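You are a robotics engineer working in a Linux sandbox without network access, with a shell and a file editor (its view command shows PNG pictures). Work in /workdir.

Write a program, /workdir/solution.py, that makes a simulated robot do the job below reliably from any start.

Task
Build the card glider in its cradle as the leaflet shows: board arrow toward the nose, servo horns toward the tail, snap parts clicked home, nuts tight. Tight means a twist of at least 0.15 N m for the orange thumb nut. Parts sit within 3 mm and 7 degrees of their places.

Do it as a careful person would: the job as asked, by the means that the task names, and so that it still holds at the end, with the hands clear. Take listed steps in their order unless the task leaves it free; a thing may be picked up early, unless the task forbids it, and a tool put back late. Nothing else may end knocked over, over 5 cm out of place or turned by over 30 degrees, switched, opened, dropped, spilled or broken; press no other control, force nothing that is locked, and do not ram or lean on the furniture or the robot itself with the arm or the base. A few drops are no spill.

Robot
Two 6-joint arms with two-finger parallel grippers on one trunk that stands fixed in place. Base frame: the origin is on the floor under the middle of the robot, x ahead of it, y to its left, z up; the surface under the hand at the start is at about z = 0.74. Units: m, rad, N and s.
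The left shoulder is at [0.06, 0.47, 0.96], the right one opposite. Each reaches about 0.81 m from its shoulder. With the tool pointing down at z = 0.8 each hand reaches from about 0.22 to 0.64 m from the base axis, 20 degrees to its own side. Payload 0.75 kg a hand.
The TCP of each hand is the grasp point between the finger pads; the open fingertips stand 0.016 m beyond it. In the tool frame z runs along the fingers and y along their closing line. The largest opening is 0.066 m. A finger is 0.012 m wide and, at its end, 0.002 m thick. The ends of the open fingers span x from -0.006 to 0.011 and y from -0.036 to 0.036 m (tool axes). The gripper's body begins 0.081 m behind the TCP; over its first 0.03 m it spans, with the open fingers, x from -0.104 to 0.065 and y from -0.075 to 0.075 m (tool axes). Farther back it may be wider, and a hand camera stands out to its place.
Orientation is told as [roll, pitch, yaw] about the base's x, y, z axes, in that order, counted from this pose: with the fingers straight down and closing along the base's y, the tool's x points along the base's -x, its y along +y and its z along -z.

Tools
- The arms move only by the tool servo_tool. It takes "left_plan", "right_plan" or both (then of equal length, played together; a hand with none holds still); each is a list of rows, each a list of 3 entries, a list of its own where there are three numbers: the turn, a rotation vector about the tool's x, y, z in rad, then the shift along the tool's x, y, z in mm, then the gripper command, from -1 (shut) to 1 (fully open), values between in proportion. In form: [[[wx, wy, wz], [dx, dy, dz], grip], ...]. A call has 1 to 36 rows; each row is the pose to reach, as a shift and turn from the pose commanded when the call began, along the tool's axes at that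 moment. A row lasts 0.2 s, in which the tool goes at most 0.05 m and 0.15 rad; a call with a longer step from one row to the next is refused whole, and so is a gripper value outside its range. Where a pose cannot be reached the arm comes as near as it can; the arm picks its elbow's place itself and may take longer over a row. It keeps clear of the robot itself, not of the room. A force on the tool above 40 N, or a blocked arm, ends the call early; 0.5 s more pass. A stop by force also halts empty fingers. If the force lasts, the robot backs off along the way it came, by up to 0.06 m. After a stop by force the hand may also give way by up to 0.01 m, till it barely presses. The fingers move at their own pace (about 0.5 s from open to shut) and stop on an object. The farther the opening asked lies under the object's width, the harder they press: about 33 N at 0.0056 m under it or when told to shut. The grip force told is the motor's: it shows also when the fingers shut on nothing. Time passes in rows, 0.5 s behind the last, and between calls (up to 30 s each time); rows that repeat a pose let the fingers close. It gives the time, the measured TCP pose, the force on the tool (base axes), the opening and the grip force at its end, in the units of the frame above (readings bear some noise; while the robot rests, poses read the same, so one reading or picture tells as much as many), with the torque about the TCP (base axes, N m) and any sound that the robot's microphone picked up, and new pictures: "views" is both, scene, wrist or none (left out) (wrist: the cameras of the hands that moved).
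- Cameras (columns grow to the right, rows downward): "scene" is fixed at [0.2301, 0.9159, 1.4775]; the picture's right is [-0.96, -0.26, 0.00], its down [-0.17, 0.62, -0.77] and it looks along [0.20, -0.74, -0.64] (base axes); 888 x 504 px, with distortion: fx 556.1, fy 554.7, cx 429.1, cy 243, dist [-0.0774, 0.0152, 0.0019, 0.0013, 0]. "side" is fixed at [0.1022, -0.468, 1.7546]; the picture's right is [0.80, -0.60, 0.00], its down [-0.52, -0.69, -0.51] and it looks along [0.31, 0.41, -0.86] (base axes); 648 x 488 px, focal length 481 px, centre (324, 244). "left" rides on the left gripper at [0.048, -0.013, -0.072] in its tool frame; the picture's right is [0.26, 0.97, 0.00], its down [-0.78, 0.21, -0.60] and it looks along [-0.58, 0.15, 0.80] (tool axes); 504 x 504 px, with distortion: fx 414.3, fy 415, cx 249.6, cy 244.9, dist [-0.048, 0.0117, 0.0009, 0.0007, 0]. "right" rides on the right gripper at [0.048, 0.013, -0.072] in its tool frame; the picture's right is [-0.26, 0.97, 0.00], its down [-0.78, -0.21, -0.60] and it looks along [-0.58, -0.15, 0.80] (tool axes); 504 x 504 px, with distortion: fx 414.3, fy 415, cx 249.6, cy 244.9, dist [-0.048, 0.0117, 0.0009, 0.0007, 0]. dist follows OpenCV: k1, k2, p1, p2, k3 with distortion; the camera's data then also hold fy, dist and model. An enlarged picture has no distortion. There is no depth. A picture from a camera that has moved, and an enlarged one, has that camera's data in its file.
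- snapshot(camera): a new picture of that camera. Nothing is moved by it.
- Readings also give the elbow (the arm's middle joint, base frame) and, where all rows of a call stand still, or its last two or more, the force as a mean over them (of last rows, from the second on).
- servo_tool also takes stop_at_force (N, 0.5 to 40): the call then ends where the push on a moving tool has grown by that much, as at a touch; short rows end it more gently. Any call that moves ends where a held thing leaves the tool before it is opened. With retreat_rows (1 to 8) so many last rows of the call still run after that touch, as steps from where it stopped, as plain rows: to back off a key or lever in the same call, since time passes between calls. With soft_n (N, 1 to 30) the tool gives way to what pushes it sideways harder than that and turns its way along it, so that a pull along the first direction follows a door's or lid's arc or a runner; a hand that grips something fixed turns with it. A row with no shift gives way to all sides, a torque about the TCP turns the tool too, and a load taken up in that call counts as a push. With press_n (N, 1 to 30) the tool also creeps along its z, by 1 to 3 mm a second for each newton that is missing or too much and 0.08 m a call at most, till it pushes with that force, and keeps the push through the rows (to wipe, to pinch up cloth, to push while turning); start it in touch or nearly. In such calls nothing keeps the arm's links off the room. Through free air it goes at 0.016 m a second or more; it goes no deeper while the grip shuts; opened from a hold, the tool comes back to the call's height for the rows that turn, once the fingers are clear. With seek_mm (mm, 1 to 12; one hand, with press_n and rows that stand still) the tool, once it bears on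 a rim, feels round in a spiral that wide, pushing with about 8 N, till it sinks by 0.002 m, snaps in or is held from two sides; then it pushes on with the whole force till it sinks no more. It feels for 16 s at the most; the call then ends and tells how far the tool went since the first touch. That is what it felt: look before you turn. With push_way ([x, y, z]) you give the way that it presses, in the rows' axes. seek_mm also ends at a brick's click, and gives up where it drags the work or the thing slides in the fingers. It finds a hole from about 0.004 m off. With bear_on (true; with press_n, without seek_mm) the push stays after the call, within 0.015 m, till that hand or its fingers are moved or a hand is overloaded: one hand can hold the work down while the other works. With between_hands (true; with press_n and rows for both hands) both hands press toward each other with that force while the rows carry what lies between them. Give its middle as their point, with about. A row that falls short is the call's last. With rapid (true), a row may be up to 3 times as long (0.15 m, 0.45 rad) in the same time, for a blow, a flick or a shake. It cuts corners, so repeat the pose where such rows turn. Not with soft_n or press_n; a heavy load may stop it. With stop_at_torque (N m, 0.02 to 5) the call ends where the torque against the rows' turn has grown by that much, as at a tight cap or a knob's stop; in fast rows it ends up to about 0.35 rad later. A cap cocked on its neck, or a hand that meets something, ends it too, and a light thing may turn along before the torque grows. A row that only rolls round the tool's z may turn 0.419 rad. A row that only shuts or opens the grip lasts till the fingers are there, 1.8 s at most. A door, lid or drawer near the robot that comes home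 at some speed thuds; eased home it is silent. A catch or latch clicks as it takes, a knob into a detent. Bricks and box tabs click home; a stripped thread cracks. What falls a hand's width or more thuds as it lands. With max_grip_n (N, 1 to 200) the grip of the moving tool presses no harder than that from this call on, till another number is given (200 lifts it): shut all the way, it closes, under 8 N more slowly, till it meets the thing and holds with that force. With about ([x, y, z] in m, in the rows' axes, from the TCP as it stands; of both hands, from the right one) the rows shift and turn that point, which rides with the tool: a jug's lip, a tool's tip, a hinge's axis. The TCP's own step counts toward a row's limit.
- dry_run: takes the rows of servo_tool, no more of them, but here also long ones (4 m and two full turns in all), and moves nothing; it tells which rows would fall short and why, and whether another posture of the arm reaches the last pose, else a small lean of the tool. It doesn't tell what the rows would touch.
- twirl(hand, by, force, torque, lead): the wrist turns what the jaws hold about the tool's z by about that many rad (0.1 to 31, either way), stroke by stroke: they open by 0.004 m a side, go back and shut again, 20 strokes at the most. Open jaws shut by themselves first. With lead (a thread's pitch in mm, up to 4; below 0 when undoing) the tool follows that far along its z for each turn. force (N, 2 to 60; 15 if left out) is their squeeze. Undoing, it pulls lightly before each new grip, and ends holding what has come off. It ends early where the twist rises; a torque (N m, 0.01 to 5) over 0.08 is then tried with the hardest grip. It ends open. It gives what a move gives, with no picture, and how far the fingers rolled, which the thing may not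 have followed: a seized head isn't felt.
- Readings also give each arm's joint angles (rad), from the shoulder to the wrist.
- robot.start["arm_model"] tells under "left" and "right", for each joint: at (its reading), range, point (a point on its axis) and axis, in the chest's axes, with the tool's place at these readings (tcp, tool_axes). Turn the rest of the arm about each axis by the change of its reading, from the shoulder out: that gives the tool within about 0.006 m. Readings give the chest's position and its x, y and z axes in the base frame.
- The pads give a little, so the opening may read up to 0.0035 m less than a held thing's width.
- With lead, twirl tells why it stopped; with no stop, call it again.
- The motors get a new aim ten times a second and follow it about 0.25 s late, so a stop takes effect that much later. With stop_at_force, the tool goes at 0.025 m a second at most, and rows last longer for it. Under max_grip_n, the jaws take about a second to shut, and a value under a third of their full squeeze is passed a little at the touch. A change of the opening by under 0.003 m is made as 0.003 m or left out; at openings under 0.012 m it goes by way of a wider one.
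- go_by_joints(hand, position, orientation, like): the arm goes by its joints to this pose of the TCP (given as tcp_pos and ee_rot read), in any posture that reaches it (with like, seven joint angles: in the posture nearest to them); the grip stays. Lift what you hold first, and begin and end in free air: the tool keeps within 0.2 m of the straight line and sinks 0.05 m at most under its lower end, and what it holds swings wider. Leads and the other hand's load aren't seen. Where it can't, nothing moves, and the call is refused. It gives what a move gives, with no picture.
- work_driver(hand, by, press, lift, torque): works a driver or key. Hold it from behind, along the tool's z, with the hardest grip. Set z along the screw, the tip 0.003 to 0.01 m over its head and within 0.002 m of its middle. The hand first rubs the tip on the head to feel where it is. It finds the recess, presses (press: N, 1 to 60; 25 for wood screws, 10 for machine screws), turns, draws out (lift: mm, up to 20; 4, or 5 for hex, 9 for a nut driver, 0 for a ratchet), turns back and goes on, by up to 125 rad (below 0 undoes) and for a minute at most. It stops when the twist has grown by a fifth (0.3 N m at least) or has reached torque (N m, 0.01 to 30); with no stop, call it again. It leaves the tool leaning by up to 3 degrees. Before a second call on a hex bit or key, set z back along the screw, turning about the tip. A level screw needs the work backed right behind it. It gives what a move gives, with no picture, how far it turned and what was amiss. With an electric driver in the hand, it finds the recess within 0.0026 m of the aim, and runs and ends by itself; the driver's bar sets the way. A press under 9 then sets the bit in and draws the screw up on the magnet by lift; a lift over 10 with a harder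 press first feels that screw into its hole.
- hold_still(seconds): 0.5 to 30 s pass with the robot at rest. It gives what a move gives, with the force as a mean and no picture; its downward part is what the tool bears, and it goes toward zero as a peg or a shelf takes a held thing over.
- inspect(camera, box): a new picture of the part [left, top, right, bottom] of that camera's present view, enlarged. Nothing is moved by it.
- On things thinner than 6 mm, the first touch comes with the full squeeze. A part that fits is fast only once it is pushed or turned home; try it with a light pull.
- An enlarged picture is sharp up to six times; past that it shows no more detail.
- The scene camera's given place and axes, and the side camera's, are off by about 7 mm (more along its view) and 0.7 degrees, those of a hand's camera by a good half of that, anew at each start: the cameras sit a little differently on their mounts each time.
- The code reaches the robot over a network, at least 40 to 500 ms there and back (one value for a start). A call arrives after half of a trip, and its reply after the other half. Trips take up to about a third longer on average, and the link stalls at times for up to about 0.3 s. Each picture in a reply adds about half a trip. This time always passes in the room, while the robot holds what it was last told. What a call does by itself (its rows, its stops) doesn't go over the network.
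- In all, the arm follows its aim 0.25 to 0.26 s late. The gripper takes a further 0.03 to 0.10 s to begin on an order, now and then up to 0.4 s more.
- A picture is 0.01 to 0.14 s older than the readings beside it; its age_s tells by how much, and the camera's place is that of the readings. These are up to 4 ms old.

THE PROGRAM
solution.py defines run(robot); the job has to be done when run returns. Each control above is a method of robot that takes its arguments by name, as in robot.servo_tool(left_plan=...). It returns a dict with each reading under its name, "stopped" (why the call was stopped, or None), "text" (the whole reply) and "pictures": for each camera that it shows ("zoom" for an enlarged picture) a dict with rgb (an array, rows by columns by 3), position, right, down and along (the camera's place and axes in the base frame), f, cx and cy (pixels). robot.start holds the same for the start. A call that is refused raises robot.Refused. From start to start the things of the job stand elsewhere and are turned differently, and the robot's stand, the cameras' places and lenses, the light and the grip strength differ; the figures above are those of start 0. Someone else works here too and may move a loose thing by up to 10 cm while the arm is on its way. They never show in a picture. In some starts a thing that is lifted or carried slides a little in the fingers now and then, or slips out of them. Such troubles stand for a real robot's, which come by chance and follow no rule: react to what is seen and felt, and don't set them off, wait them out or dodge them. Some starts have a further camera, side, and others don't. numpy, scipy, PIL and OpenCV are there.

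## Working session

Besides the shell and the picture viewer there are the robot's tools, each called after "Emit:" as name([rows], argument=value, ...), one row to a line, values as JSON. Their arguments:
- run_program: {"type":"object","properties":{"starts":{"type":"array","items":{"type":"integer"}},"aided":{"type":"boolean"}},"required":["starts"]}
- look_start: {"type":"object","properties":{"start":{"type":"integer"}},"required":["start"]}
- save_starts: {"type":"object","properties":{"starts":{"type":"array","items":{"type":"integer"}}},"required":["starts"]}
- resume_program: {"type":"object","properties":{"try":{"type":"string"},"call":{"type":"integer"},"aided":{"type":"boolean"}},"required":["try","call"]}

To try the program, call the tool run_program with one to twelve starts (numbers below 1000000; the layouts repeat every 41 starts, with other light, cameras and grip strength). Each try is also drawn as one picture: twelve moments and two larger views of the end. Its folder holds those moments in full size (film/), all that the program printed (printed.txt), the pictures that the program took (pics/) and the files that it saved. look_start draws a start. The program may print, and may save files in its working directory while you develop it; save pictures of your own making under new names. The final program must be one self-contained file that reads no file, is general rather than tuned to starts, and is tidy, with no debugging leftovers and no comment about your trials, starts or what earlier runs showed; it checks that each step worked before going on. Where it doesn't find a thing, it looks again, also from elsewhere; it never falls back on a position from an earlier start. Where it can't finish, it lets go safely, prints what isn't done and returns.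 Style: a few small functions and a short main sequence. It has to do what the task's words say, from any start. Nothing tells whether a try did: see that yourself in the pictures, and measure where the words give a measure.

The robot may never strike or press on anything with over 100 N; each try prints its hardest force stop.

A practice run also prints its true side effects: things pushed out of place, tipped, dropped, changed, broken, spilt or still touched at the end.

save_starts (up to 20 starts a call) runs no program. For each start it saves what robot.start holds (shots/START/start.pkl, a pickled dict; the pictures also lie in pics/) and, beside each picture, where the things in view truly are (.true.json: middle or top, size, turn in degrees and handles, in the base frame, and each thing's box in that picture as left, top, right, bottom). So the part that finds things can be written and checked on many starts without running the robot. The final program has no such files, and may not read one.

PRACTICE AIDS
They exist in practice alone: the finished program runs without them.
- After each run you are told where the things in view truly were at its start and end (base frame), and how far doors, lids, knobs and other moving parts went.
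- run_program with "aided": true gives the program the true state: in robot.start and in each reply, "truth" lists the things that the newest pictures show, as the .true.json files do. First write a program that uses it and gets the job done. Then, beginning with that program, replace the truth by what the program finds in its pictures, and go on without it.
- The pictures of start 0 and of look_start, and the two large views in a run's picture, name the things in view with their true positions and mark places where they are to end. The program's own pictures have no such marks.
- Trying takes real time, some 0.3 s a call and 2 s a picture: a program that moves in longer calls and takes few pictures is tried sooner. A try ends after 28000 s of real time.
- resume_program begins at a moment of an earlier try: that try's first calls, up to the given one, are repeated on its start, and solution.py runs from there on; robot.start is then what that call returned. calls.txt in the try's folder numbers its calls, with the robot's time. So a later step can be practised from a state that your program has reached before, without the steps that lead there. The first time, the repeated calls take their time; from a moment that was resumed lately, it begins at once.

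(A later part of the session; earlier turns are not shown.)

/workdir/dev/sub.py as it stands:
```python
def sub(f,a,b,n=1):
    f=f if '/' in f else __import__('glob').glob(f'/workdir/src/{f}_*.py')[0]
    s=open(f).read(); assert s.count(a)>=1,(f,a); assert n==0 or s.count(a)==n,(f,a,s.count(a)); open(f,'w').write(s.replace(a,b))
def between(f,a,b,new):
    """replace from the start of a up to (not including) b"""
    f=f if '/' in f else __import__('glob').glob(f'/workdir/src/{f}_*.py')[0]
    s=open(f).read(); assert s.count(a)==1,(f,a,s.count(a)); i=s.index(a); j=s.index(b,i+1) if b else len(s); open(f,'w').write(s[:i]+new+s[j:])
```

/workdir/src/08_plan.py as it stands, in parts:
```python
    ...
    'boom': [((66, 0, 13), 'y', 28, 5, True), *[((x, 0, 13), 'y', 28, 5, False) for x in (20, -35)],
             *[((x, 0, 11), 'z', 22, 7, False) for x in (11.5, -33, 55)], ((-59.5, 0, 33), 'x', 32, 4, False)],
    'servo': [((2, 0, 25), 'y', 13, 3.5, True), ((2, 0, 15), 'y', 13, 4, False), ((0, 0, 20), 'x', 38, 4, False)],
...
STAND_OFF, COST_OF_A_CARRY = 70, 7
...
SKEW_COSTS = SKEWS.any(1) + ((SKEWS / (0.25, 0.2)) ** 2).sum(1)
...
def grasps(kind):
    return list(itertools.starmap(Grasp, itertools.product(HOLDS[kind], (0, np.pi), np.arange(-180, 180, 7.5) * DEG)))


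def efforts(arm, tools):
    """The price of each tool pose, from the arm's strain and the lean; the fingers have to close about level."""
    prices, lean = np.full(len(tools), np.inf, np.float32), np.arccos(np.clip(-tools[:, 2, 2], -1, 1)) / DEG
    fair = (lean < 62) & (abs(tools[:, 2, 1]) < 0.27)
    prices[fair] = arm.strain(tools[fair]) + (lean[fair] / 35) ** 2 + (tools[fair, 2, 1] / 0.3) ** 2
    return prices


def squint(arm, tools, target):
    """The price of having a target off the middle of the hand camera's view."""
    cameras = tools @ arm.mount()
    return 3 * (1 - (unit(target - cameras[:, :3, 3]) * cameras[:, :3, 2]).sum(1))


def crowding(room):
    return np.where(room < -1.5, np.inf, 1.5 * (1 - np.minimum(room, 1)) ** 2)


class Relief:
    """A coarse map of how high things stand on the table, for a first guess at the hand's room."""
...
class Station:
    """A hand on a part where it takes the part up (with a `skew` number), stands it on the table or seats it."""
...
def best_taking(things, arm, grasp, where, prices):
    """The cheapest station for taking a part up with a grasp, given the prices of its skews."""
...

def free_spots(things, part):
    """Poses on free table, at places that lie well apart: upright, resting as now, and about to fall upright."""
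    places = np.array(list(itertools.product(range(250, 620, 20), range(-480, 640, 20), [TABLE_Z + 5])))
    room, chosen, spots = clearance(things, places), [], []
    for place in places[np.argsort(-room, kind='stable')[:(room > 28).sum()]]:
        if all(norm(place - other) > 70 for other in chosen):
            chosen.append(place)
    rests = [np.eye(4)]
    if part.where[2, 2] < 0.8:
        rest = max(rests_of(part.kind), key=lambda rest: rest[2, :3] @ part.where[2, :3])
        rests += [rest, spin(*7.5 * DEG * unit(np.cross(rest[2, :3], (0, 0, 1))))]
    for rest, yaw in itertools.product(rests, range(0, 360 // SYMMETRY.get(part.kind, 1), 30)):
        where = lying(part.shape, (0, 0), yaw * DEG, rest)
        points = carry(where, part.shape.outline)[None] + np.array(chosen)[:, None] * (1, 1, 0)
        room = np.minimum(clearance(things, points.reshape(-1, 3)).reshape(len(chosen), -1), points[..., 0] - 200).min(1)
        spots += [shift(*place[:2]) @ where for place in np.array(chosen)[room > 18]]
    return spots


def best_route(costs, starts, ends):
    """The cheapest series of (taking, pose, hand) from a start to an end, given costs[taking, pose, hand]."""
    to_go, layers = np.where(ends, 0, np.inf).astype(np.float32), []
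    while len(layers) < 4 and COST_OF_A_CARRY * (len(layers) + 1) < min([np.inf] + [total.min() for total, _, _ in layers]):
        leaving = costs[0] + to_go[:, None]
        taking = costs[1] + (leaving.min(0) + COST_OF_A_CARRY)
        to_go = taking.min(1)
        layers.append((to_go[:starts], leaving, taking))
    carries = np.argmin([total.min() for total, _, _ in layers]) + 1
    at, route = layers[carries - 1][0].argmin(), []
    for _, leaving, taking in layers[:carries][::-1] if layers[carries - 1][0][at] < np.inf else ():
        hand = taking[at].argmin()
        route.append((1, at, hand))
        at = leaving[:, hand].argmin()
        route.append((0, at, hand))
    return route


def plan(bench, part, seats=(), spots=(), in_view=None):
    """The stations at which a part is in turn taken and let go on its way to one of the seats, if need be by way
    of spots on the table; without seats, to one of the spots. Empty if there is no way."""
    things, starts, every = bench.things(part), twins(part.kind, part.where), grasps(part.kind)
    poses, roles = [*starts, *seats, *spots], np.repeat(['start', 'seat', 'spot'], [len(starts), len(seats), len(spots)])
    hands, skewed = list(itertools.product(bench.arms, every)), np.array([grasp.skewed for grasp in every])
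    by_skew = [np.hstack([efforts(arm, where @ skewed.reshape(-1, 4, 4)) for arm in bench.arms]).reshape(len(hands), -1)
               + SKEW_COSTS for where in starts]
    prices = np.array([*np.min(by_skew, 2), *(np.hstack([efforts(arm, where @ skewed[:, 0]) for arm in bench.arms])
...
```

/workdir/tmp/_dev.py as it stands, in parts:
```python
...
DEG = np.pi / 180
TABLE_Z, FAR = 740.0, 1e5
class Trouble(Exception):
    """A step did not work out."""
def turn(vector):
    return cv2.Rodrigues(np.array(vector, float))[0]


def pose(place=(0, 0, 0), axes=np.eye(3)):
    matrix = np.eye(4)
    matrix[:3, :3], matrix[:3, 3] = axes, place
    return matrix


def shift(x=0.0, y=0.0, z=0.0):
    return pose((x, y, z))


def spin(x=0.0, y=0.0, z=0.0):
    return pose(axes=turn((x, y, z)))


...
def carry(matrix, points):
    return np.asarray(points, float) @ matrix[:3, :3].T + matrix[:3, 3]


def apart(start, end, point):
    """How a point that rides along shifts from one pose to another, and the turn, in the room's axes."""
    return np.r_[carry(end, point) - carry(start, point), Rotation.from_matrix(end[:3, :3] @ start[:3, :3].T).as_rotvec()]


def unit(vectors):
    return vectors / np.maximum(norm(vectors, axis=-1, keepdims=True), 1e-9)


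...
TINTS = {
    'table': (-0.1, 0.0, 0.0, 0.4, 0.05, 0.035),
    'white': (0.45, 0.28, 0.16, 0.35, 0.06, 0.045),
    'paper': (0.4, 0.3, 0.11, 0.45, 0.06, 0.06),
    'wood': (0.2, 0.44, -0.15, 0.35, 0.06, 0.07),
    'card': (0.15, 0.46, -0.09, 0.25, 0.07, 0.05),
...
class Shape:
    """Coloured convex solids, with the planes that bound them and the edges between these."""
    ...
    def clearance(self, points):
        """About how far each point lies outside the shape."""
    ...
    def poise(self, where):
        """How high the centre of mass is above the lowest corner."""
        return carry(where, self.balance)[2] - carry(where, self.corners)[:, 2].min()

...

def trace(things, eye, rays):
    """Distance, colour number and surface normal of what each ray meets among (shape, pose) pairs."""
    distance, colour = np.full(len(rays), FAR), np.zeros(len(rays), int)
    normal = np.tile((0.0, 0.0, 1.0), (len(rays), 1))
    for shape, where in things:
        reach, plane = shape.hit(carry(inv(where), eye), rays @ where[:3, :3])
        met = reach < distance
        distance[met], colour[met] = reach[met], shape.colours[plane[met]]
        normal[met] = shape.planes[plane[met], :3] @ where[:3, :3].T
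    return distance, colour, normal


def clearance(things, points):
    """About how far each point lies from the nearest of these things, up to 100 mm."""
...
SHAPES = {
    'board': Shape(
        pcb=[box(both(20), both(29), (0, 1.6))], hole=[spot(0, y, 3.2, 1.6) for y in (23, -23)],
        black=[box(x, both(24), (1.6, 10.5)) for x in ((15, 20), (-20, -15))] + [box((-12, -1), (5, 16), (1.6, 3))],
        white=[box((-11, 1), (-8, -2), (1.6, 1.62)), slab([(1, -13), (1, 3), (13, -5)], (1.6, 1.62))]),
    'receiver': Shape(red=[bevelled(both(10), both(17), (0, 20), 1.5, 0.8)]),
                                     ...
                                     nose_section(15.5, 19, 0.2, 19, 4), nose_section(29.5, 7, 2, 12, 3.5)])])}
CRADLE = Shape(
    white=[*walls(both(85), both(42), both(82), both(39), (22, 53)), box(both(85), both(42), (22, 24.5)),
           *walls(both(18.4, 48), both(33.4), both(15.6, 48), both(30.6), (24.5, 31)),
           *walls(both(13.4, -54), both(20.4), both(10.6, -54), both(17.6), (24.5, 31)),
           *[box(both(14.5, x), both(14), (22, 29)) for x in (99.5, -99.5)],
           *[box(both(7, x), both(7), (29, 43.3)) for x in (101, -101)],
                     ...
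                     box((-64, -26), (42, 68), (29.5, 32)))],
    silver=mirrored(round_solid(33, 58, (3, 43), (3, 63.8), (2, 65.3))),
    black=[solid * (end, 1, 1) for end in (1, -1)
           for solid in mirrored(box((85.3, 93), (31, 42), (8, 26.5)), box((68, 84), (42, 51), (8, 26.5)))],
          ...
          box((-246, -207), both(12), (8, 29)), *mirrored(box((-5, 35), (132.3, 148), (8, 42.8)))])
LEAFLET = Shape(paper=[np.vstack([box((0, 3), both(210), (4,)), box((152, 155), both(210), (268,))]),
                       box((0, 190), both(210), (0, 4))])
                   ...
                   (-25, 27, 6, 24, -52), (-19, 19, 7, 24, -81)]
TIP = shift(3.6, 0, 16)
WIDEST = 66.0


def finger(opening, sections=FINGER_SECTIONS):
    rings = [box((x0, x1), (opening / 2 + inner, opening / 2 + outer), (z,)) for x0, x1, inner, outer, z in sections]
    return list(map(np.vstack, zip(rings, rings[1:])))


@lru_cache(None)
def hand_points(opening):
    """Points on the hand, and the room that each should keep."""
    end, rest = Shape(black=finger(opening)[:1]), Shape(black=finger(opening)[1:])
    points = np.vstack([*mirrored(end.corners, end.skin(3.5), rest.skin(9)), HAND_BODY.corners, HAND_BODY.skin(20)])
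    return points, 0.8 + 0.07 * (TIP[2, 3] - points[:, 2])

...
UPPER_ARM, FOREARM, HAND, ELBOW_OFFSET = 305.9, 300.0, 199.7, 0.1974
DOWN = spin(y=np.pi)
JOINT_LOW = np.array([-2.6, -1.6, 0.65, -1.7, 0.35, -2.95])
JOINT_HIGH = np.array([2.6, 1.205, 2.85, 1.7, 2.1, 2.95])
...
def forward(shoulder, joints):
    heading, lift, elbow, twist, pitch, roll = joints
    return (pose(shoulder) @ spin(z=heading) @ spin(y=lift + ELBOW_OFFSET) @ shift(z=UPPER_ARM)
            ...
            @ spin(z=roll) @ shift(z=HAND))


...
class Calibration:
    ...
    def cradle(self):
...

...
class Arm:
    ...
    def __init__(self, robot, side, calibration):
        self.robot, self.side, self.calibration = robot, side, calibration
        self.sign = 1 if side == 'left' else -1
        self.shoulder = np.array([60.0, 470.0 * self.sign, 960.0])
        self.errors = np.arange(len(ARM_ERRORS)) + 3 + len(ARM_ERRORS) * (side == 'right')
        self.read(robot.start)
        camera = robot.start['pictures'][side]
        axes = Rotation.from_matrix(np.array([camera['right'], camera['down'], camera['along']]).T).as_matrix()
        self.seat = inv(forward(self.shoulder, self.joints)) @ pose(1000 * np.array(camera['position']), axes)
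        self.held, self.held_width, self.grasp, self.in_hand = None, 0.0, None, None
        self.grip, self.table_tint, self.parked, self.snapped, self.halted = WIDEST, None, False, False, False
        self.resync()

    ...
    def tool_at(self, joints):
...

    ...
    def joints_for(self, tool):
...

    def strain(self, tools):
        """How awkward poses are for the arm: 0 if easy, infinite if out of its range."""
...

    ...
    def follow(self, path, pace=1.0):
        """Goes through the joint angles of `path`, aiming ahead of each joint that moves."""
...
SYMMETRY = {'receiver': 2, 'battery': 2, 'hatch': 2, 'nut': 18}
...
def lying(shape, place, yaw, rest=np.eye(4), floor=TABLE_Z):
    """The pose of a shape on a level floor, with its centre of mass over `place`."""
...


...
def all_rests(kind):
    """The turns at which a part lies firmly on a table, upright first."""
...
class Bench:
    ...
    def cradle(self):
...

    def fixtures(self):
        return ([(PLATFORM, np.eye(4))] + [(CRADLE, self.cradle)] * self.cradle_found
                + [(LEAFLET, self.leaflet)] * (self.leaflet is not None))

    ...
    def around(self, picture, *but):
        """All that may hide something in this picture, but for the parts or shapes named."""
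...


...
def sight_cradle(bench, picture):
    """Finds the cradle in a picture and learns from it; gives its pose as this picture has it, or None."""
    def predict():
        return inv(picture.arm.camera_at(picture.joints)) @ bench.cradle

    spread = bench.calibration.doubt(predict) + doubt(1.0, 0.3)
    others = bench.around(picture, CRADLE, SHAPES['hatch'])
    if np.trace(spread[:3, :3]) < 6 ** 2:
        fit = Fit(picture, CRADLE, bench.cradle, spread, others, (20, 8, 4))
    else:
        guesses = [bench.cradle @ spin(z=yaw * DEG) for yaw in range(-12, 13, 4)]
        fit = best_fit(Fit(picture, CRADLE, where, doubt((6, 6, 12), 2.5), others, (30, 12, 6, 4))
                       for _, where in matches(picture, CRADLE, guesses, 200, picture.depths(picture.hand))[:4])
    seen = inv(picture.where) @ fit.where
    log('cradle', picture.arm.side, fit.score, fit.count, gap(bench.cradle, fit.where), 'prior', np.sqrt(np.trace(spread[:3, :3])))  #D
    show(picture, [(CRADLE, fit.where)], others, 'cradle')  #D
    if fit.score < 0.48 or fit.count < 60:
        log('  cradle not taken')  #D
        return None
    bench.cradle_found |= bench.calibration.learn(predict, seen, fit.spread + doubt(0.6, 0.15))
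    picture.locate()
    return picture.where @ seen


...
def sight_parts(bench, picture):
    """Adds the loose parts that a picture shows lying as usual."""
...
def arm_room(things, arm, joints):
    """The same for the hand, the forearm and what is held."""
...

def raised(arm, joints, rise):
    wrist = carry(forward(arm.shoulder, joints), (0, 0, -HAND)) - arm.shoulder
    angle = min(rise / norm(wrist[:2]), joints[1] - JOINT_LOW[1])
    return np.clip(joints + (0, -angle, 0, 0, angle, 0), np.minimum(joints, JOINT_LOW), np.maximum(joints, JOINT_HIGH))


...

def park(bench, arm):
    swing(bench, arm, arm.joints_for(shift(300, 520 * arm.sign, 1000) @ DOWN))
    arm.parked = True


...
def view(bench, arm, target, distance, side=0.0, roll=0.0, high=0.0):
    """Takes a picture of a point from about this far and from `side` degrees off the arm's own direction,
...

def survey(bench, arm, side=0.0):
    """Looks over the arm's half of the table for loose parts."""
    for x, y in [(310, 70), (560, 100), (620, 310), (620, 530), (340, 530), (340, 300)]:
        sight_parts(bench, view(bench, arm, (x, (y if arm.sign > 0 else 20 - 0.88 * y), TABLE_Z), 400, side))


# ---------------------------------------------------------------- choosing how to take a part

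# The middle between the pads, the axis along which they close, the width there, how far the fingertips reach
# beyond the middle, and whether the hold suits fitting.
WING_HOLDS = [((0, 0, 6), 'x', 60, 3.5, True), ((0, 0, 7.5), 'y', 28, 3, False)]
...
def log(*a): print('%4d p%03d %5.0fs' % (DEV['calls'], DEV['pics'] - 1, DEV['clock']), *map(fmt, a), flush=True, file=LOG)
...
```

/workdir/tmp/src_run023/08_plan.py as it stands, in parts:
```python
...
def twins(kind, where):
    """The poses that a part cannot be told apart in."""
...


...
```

View /workdir/tmp/a.png

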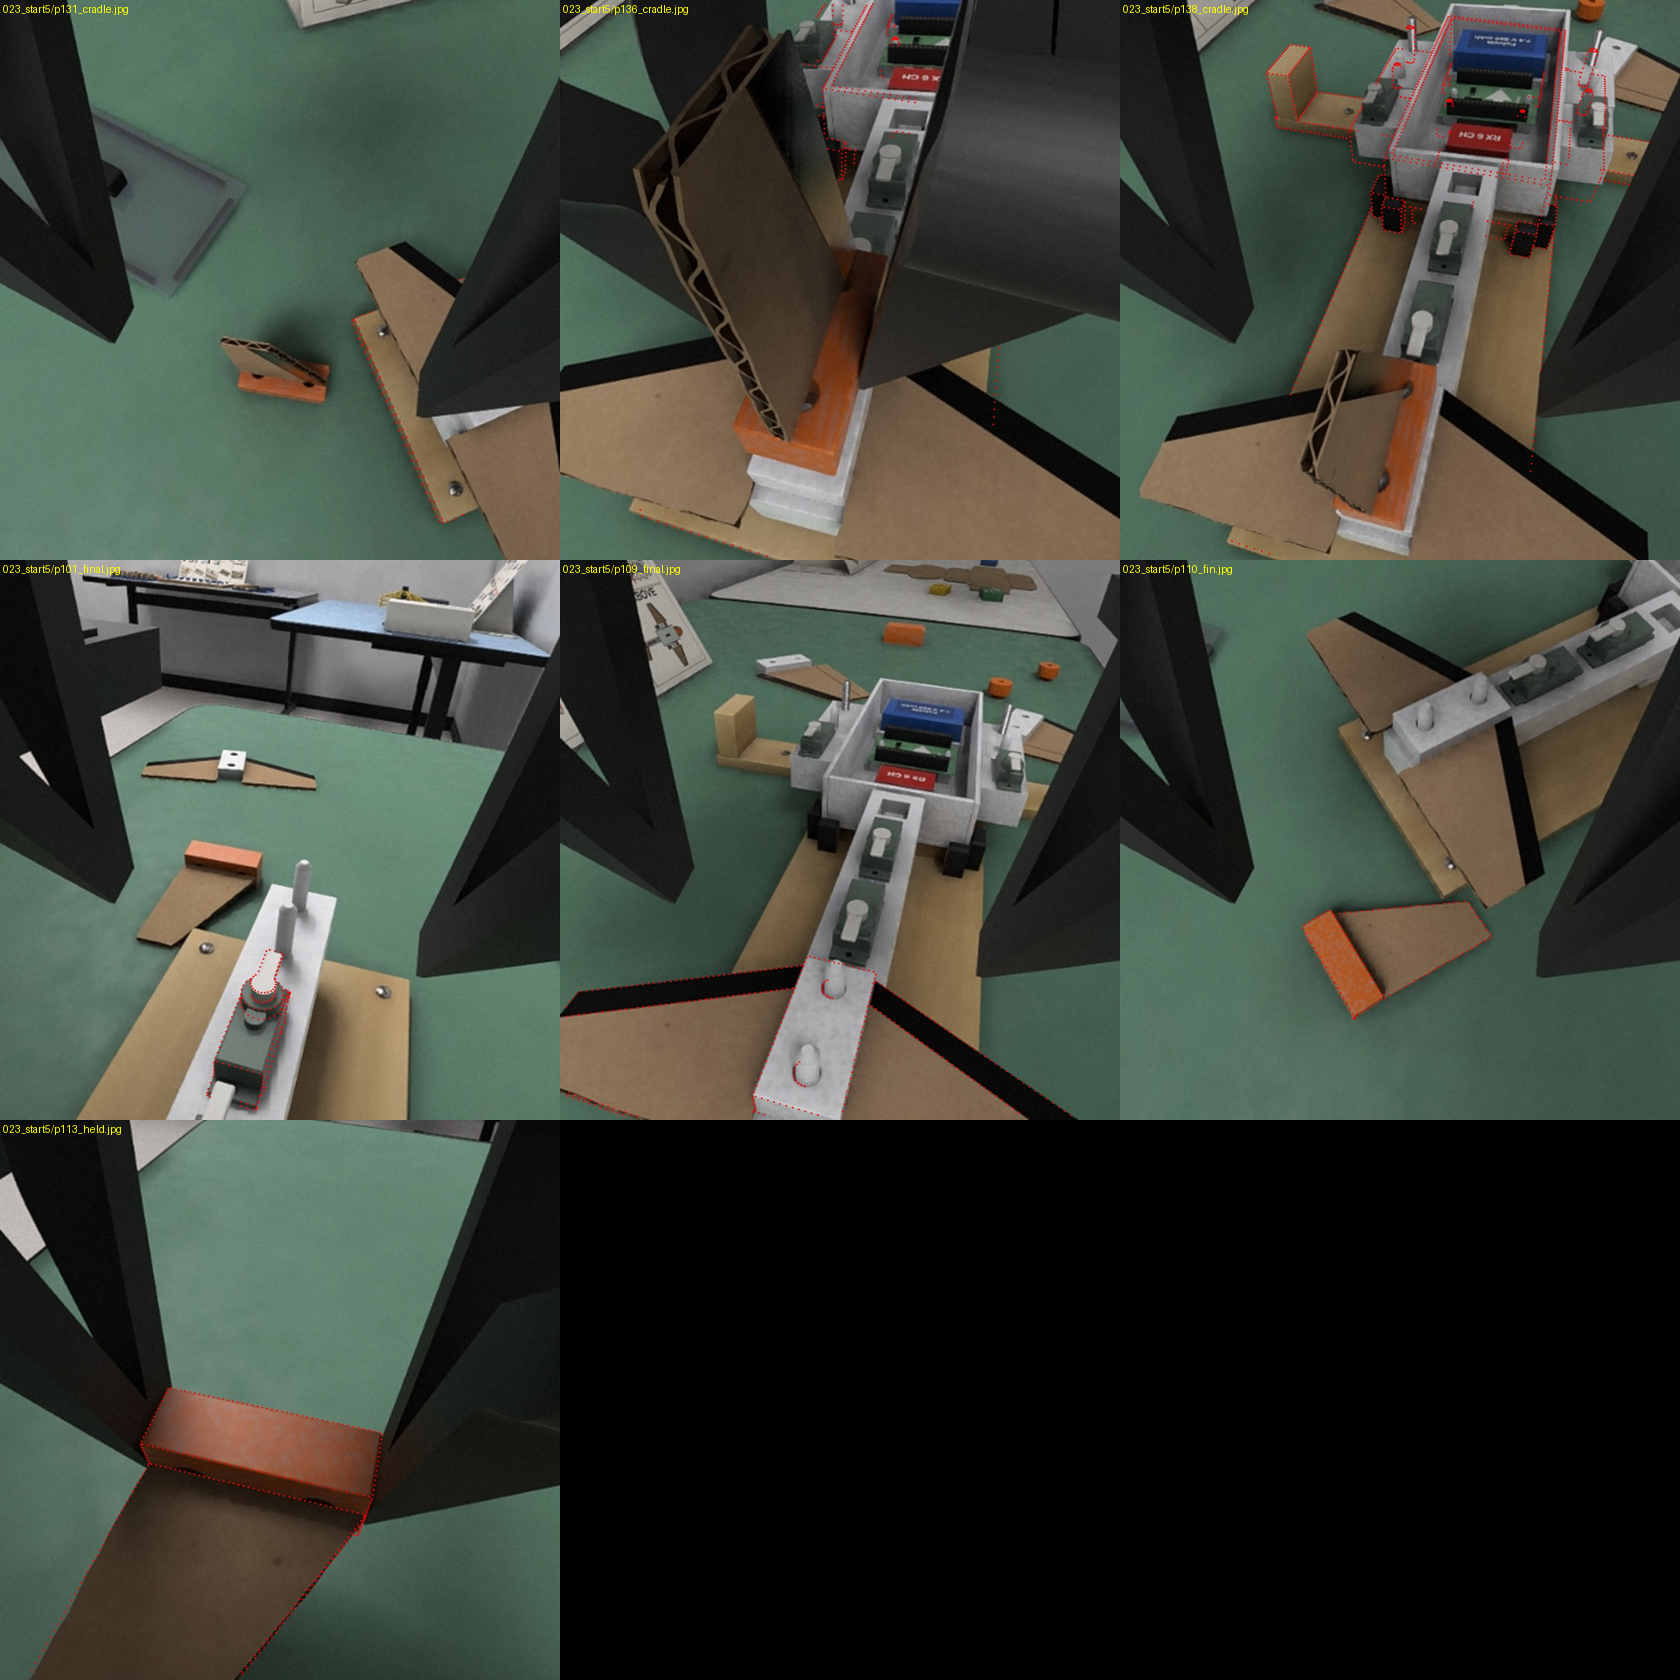

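```bash
cd /workdir; dev/py - <<'E'
from sub import *
sub('02',"def trace(things","""def joined(things):
    \"\"\"One shape made of (shape, pose) pairs.\"\"\"
    solids = {name: [carry(where, solid) for shape, where in things for solid in shape.by_colour.get(name, ())] for name in TINTS}
    return Shape(**solids)


def trace(things""")
sub('03',"CRADLE = Shape(\n    white=","HULL = Shape(\n    white=")
sub('03',"""(2, 65.3))),
    black=[solid""","""(2, 65.3))))
STAND = Shape(
    black=[solid""")
sub('03',"LEAFLET = Shape(","CRADLE = Shape(**HULL.by_colour, **STAND.by_colour)\nLEAFLET = Shape(")
sub('03',"""TIP = shift(3.6, 0, 16)
WIDEST = 66.0
""","""TIP = shift(3.6, 0, 16)
WIDEST = 66.0
# The leaflet's order: what goes where in the cradle.
STEPS = [
    ('board', (-4, 0, 33)), ('receiver', (-54, 0, 24.5)), ('battery', (48, 0, 24.5)), ('boom', (-170.5, 0, 29)),
    ('servo', (-45, 57, 32.2)), ('servo', (-45, -57, 32.2)), ('servo', (-137, 0, 32)), ('servo', (-181, 0, 32)),
    ('tailplane', (-230, 0, 51)), ('fin', (-230, 0, 61)), ('left wing', (18, 58, 43)), ('right wing', (18, -58, 43)),
    ('nut', (33, 58, 53)), ('nut', (33, -58, 53)), ('hatch', (0, 0, 48)), ('nose', (115, 0, 29))]


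def shadow(steps):
    \"\"\"The room between the parts of these steps and the table.\"\"\"
    seated = [SHAPES[kind].corners + place for kind, place in steps]
    return Shape(glass=[np.vstack([corners, corners * (1, 1, 0)]) for corners in seated])
""")
sub('06',"[(CRADLE, self.cradle)] * self.cradle_found","[(HULL, self.cradle), (STAND, self.cradle)] * self.cradle_found")
sub('06',"bench.around(picture, CRADLE, SHAPES['hatch'])","bench.around(picture, HULL, STAND, SHAPES['hatch'])")
sub('05',"self.grip, self.table_tint, self.parked, self.snapped, self.halted = WIDEST, None, False, False, False","self.grip, self.table_tint, self.tried = WIDEST, None, []\n        self.parked, self.snapped, self.halted = False, False, False")

# ---- 07
between('07',"def raised","def park",'''def way_out(things, arm, joints, length):
    """The joint angles this far off, about upward or back along the fingers, that the roomiest straight way leads to."""
    tool = arm.tool_at(joints)
    slanted = [turn((0, 0, heading * DEG)) @ (slope, 0, 1) for slope in (0.35, 1) for heading in range(0, 360, 45)]
    goals = [pose(length * way) @ tool for way in unit(np.array([(0, 0, 1), -tool[:3, 2], *slanted]))]

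    def tightness(end):
        return sum(np.exp(-arm_room(things, arm, between) / 6) for between in np.linspace(joints, end, 6)[1:])

    return min((arm.joints_for(goal) for goal in goals if arm.strain(goal) < np.inf), key=tightness, default=joints)


def raised(arm, joints, rise):
    wrist = carry(forward(arm.shoulder, joints), (0, 0, -HAND)) - arm.shoulder
    angle = min(rise / norm(wrist[:2]), joints[1] - JOINT_LOW[1])
    return np.clip(joints + (0, -angle, 0, 0, angle, 0), np.minimum(joints, JOINT_LOW), np.maximum(joints, JOINT_HIGH))


def travel(bench, arm, goal):
    """Takes a hand to a goal, with the other one out of its way."""
    for other in bench.arms:
        if other is not arm and not other.parked:
            park(bench, other)
    arm.parked = False
    swing(bench, arm, arm.joints_for(goal))


def swing(bench, arm, goal):
    """Brings the hand into the open, lifts it as far as needed, swings it over, and lowers it to these joint angles."""
    things, paths = bench.things(), []
    start, end = (joints if arm_room(things, arm, joints) > 15 else way_out(things, arm, joints, 50) for joints in (arm.joints, goal))
    hub = arm.joints_for(shift(330, 330 * arm.sign, 1000) @ DOWN)
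    hub[5] = (start[5] + end[5]) / 2
    wanted = min(arm_room(things, arm, start) - 2, arm_room(things, arm, end) - 2, 20)
    for by_hub, rise in [(False, 0), (False, 35), (False, 70), (False, 120), (True, 40), (True, 120), (False, 220), (True, 220)]:
        path = [start, raised(arm, start, rise), *[hub] * by_hub, raised(arm, end, rise), end]
        room = min(arm_room(things, arm, joints) for a, b in zip(path, path[1:])
                   for joints in np.linspace(a, b, int(abs((b - a) * (30, 30, 30, 12, 12, 8)).max()) + 2))
        paths.append((room, [arm.joints, *path, goal]))
        if room > wanted:
            break
    room, path = max(paths, key=lambda entry: entry[0])
    log('swing', arm.side, by_hub, rise, 'room', room, 'wanted', wanted, 'out', start is not arm.joints, end is not goal)  #D
    if room < min(wanted, 2):
        raise Trouble(f'no clear way for the {arm.side} arm')
    arm.follow([b for a, b in zip(path, path[1:]) if norm(b - a) > 0.001] or [goal])


''')
between('07',"def survey",None,'''def survey(bench, arm, side=0.0):
    """Looks over the arm's half of the table for loose parts; gives the pictures."""
    pictures = []
    for x, y in [(310, 70), (560, 100), (620, 310), (620, 530), (340, 530), (340, 300)]:
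        pictures.append(view(bench, arm, (x, (y if arm.sign > 0 else 20 - 0.88 * y), TABLE_Z), 400, side))
        sight_parts(bench, pictures[-1])
    return pictures


''')

# ---- 08
sub('08',"""*[((x, 0, 11), 'z', 22, 7, False) for x in (11.5, -33, 55)], ((-59.5, 0, 33), 'x', 32, 4, False)],""",
"""*[((x, y, 11), 'z', 22, 4.5, False) for x in (5, -25, 45) for y in (9, -9)]],""")
between('08',"def efforts","def squint",'''def efforts(arm, tools):
    """The price of each tool pose, from the arm's strain, the lean, and whether it has been tried in vain."""
    prices, lean = np.full(len(tools), np.inf, np.float32), np.arccos(np.clip(-tools[:, 2, 2], -1, 1)) / DEG
    fair = lean < 62
    prices[fair] = arm.strain(tools[fair]) + (lean[fair] / 35) ** 2 + (tools[fair, 2, 1] / 0.6) ** 2
    for tried in arm.tried:
        prices += 4 * ((norm(tools[:, :3, 3] - tried[:3, 3], axis=1) < 12) & ((tools * tried)[:, :3, :3].sum((1, 2)) > 2.9))
    return prices


''')
between('08',"def free_spots","def best_route",'''def ways_to_rest(kind, rests):
    """Pairs of turns at which a part is let go and comes to lie: upright, at these rests, or tilted toward them
    so far that it just falls upright."""
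    pairs = [(np.eye(4), np.eye(4))]
    for rest in rests:
        if rest[2, 2] < 0.8:
            axis = unit(np.cross(rest[2, :3], (0, 0, 1))) * DEG
            tipping = np.argmax(np.diff([SHAPES[kind].poise(spin(*angle * axis)) for angle in range(90)]) < 0)
            pairs += [(rest, rest), *((spin(*angle * axis), np.eye(4)) for angle in (7.5, min(tipping - 10, 43)))]
    return pairs


def free_spots(bench, part, rests):
    """Pairs of poses at which a part may be let go and come to lie on free table, at places well apart."""
    things = bench.things(part) + [(shadow(STEPS), bench.cradle)]
    places = np.array(list(itertools.product(range(250, 620, 20), range(-440, 560, 20), [TABLE_Z + 5])))
    room, chosen, spots = clearance(things, places), [], []
    for place in places[np.argsort(-room, kind='stable')[:(room > 28).sum()]]:
        if all(norm(place - other) > 70 for other in chosen):
            chosen.append(place)
    for turns, yaw in itertools.product(ways_to_rest(part.kind, rests), range(0, 180 if part.kind in SYMMETRY else 360, 30)):
        pair = np.array([lying(part.shape, (0, 0), yaw * DEG, rest) for rest in turns])
        points = carry(pair[1], part.shape.outline)[None] + np.array(chosen)[:, None] * (1, 1, 0)
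        room = clearance(things, points.reshape(-1, 3)).reshape(len(chosen), -1)
        room = np.min([room, points[..., 0] - 215, 640 - points[..., 1]], axis=(0, 2))
        spots += [shift(*place[:2]) @ pair for place in np.array(chosen)[room > 18]]
    return spots


def present_rest(part):
    rests = [twin for rest in all_rests(part.kind) for twin in twins(part.kind, rest)]
    return max(rests, key=lambda rest: rest[2, :3] @ part.where[2, :3])


''')
between('08',"def plan(bench",None,'''def plan(bench, part, spots=(), seat=None, in_view=None):
    """The stations at which a part is in turn taken and let go on its way to a seat, if need be by way of spots
    on the table; without a seat, to a spot where it stands upright. Empty if there is no way."""
    things, every = bench.things(part), grasps(part.kind)
    starts, seats = twins(part.kind, part.where), [] if seat is None else twins(part.kind, seat)
    poses = np.array([*zip(starts, starts), *zip(seats, seats), *spots]).swapaxes(0, 1)
    roles = np.repeat(['start', 'seat', 'spot'], [len(starts), len(seats), len(spots)])
    hands, skewed = list(itertools.product(bench.arms, every)), np.array([grasp.skewed for grasp in every])
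    distinct, index = np.unique(poses.reshape(-1, 4, 4), axis=0, return_inverse=True)
    index = index.reshape(2, -1)
    prices = np.array([np.hstack([efforts(arm, where @ skewed[:, 0]) for arm in bench.arms]) for where in distinct])
    by_skew = [np.hstack([efforts(arm, where @ skewed.reshape(-1, 4, 4)) for arm in bench.arms]).reshape(len(hands), -1)
               + SKEW_COSTS for where in starts]
    prices[index[1, :len(starts)]] = np.min(by_skew, 2)
    for i in index[0, roles == 'seat']:
        prices[i] = 2 * prices[i] + np.hstack([squint(arm, distinct[i] @ skewed[:, 0], in_view) for arm in bench.arms])
        prices[i, [not grasp.fits for _, grasp in hands]] = np.inf
    prices += (1 - np.maximum(distinct[:, 2, 2], 0))[:, None] % 0.85 * 6 * ~np.isin(range(len(distinct)), index[1])[:, None]
    useful = np.flatnonzero((prices < np.inf).sum(0) > 1)
    costs, relief, known = prices[:, useful], Relief(things), {}
    for i in np.unique(index[:, roles == 'spot']):
        possible = costs[i] < np.inf
        costs[i, possible] += crowding(relief.room(distinct[i] @ skewed[useful[possible] % len(every), 0]))
    costs = costs[index]
    costs[0, roles == 'start'], costs[1, roles == 'seat'] = np.inf, np.inf
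    ends = roles == 'seat' if seats else (roles == 'spot') & (poses[1, :, 2, 2] > 0.9)
    while len(useful):
        route = best_route(costs, len(starts), ends)
        if all(key in known for key in route):
            return [known[key] for key in route]
        for key in set(route) - set(known):
            (taking, i, _), hand = key, useful[key[2]]
            known[key] = (best_taking(things, *hands[hand], starts[i], by_skew[i][hand]) if roles[i] == 'start' else
                          Station(things, *hands[hand], poses[taking, i], prices[index[taking, i], hand],
                                  0 if taking else None, roles[i] == 'seat'))
            known[key].settled, costs[key] = poses[1, i], known[key].cost
    return []


def total_cost(stations):
    return sum(station.cost + COST_OF_A_CARRY / 2 for station in stations) or np.inf


def plan_to_seat(bench, part, seat, in_view):
    """Goes straight to the seat where that is easy, else by way of the table."""
    direct = plan(bench, part, (), seat, in_view)
    if total_cost(direct) < 2 * COST_OF_A_CARRY + 2:
        return direct
    stations = plan(bench, part, free_spots(bench, part, [present_rest(part)]), seat, in_view)
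    if not stations and part.where[2, 2] < 0.8:
        return plan(bench, part, free_spots(bench, part, all_rests(part.kind)), seat, in_view)
    return stations


''')
E
grep -n "Station" src/08_plan.py | head; sed -n '/^class Station/,/^def best_taking/p' src/08_plan.py
```

```text
86:class Station:
114:            station = Station(things, arm, grasp, where, prices[skew], skew)
204:                          Station(things, *hands[hand], poses[taking, i], prices[index[taking, i], hand],
class Station:
    """A hand on a part where it takes the part up (with a `skew` number), stands it on the table or seats it."""

    def __init__(self, things, arm, grasp, where, price=0.0, skew=None, seating=False):
        self.things, self.arm, self.grasp, self.where, self.tool = things, arm, grasp, where, where @ grasp.skewed[skew or 0]
        self.above = shift(z=45) @ self.tool if seating else self.tool @ shift(z=-STAND_OFF)
        room, self.opening, needed = -np.inf, WIDEST, 1.0 if skew is None else 2.5
        for side in (needed + 0.6, 4.5, 7) if arm.strain(self.above) < np.inf else ():
            opening = min(grasp.spans[skew or 0] + 2 * side, WIDEST)
            wider = min(self.room(opening), (opening - grasp.spans[skew or 0]) / 2 - needed, 1)
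            if wider < max(room, -1.5):
                break
            room, self.opening = wider, opening
        self.cost = price + crowding(room)

    def room(self, opening):
        room = np.inf
        for share in (0, 0.2, 0.5):
            if room > -1.5:
                room = min(room, hand_room(self.things, pose(share * (self.above - self.tool)[:3, 3]) @ self.tool, opening))
        return room


def best_taking(things, arm, grasp, where, prices):
```

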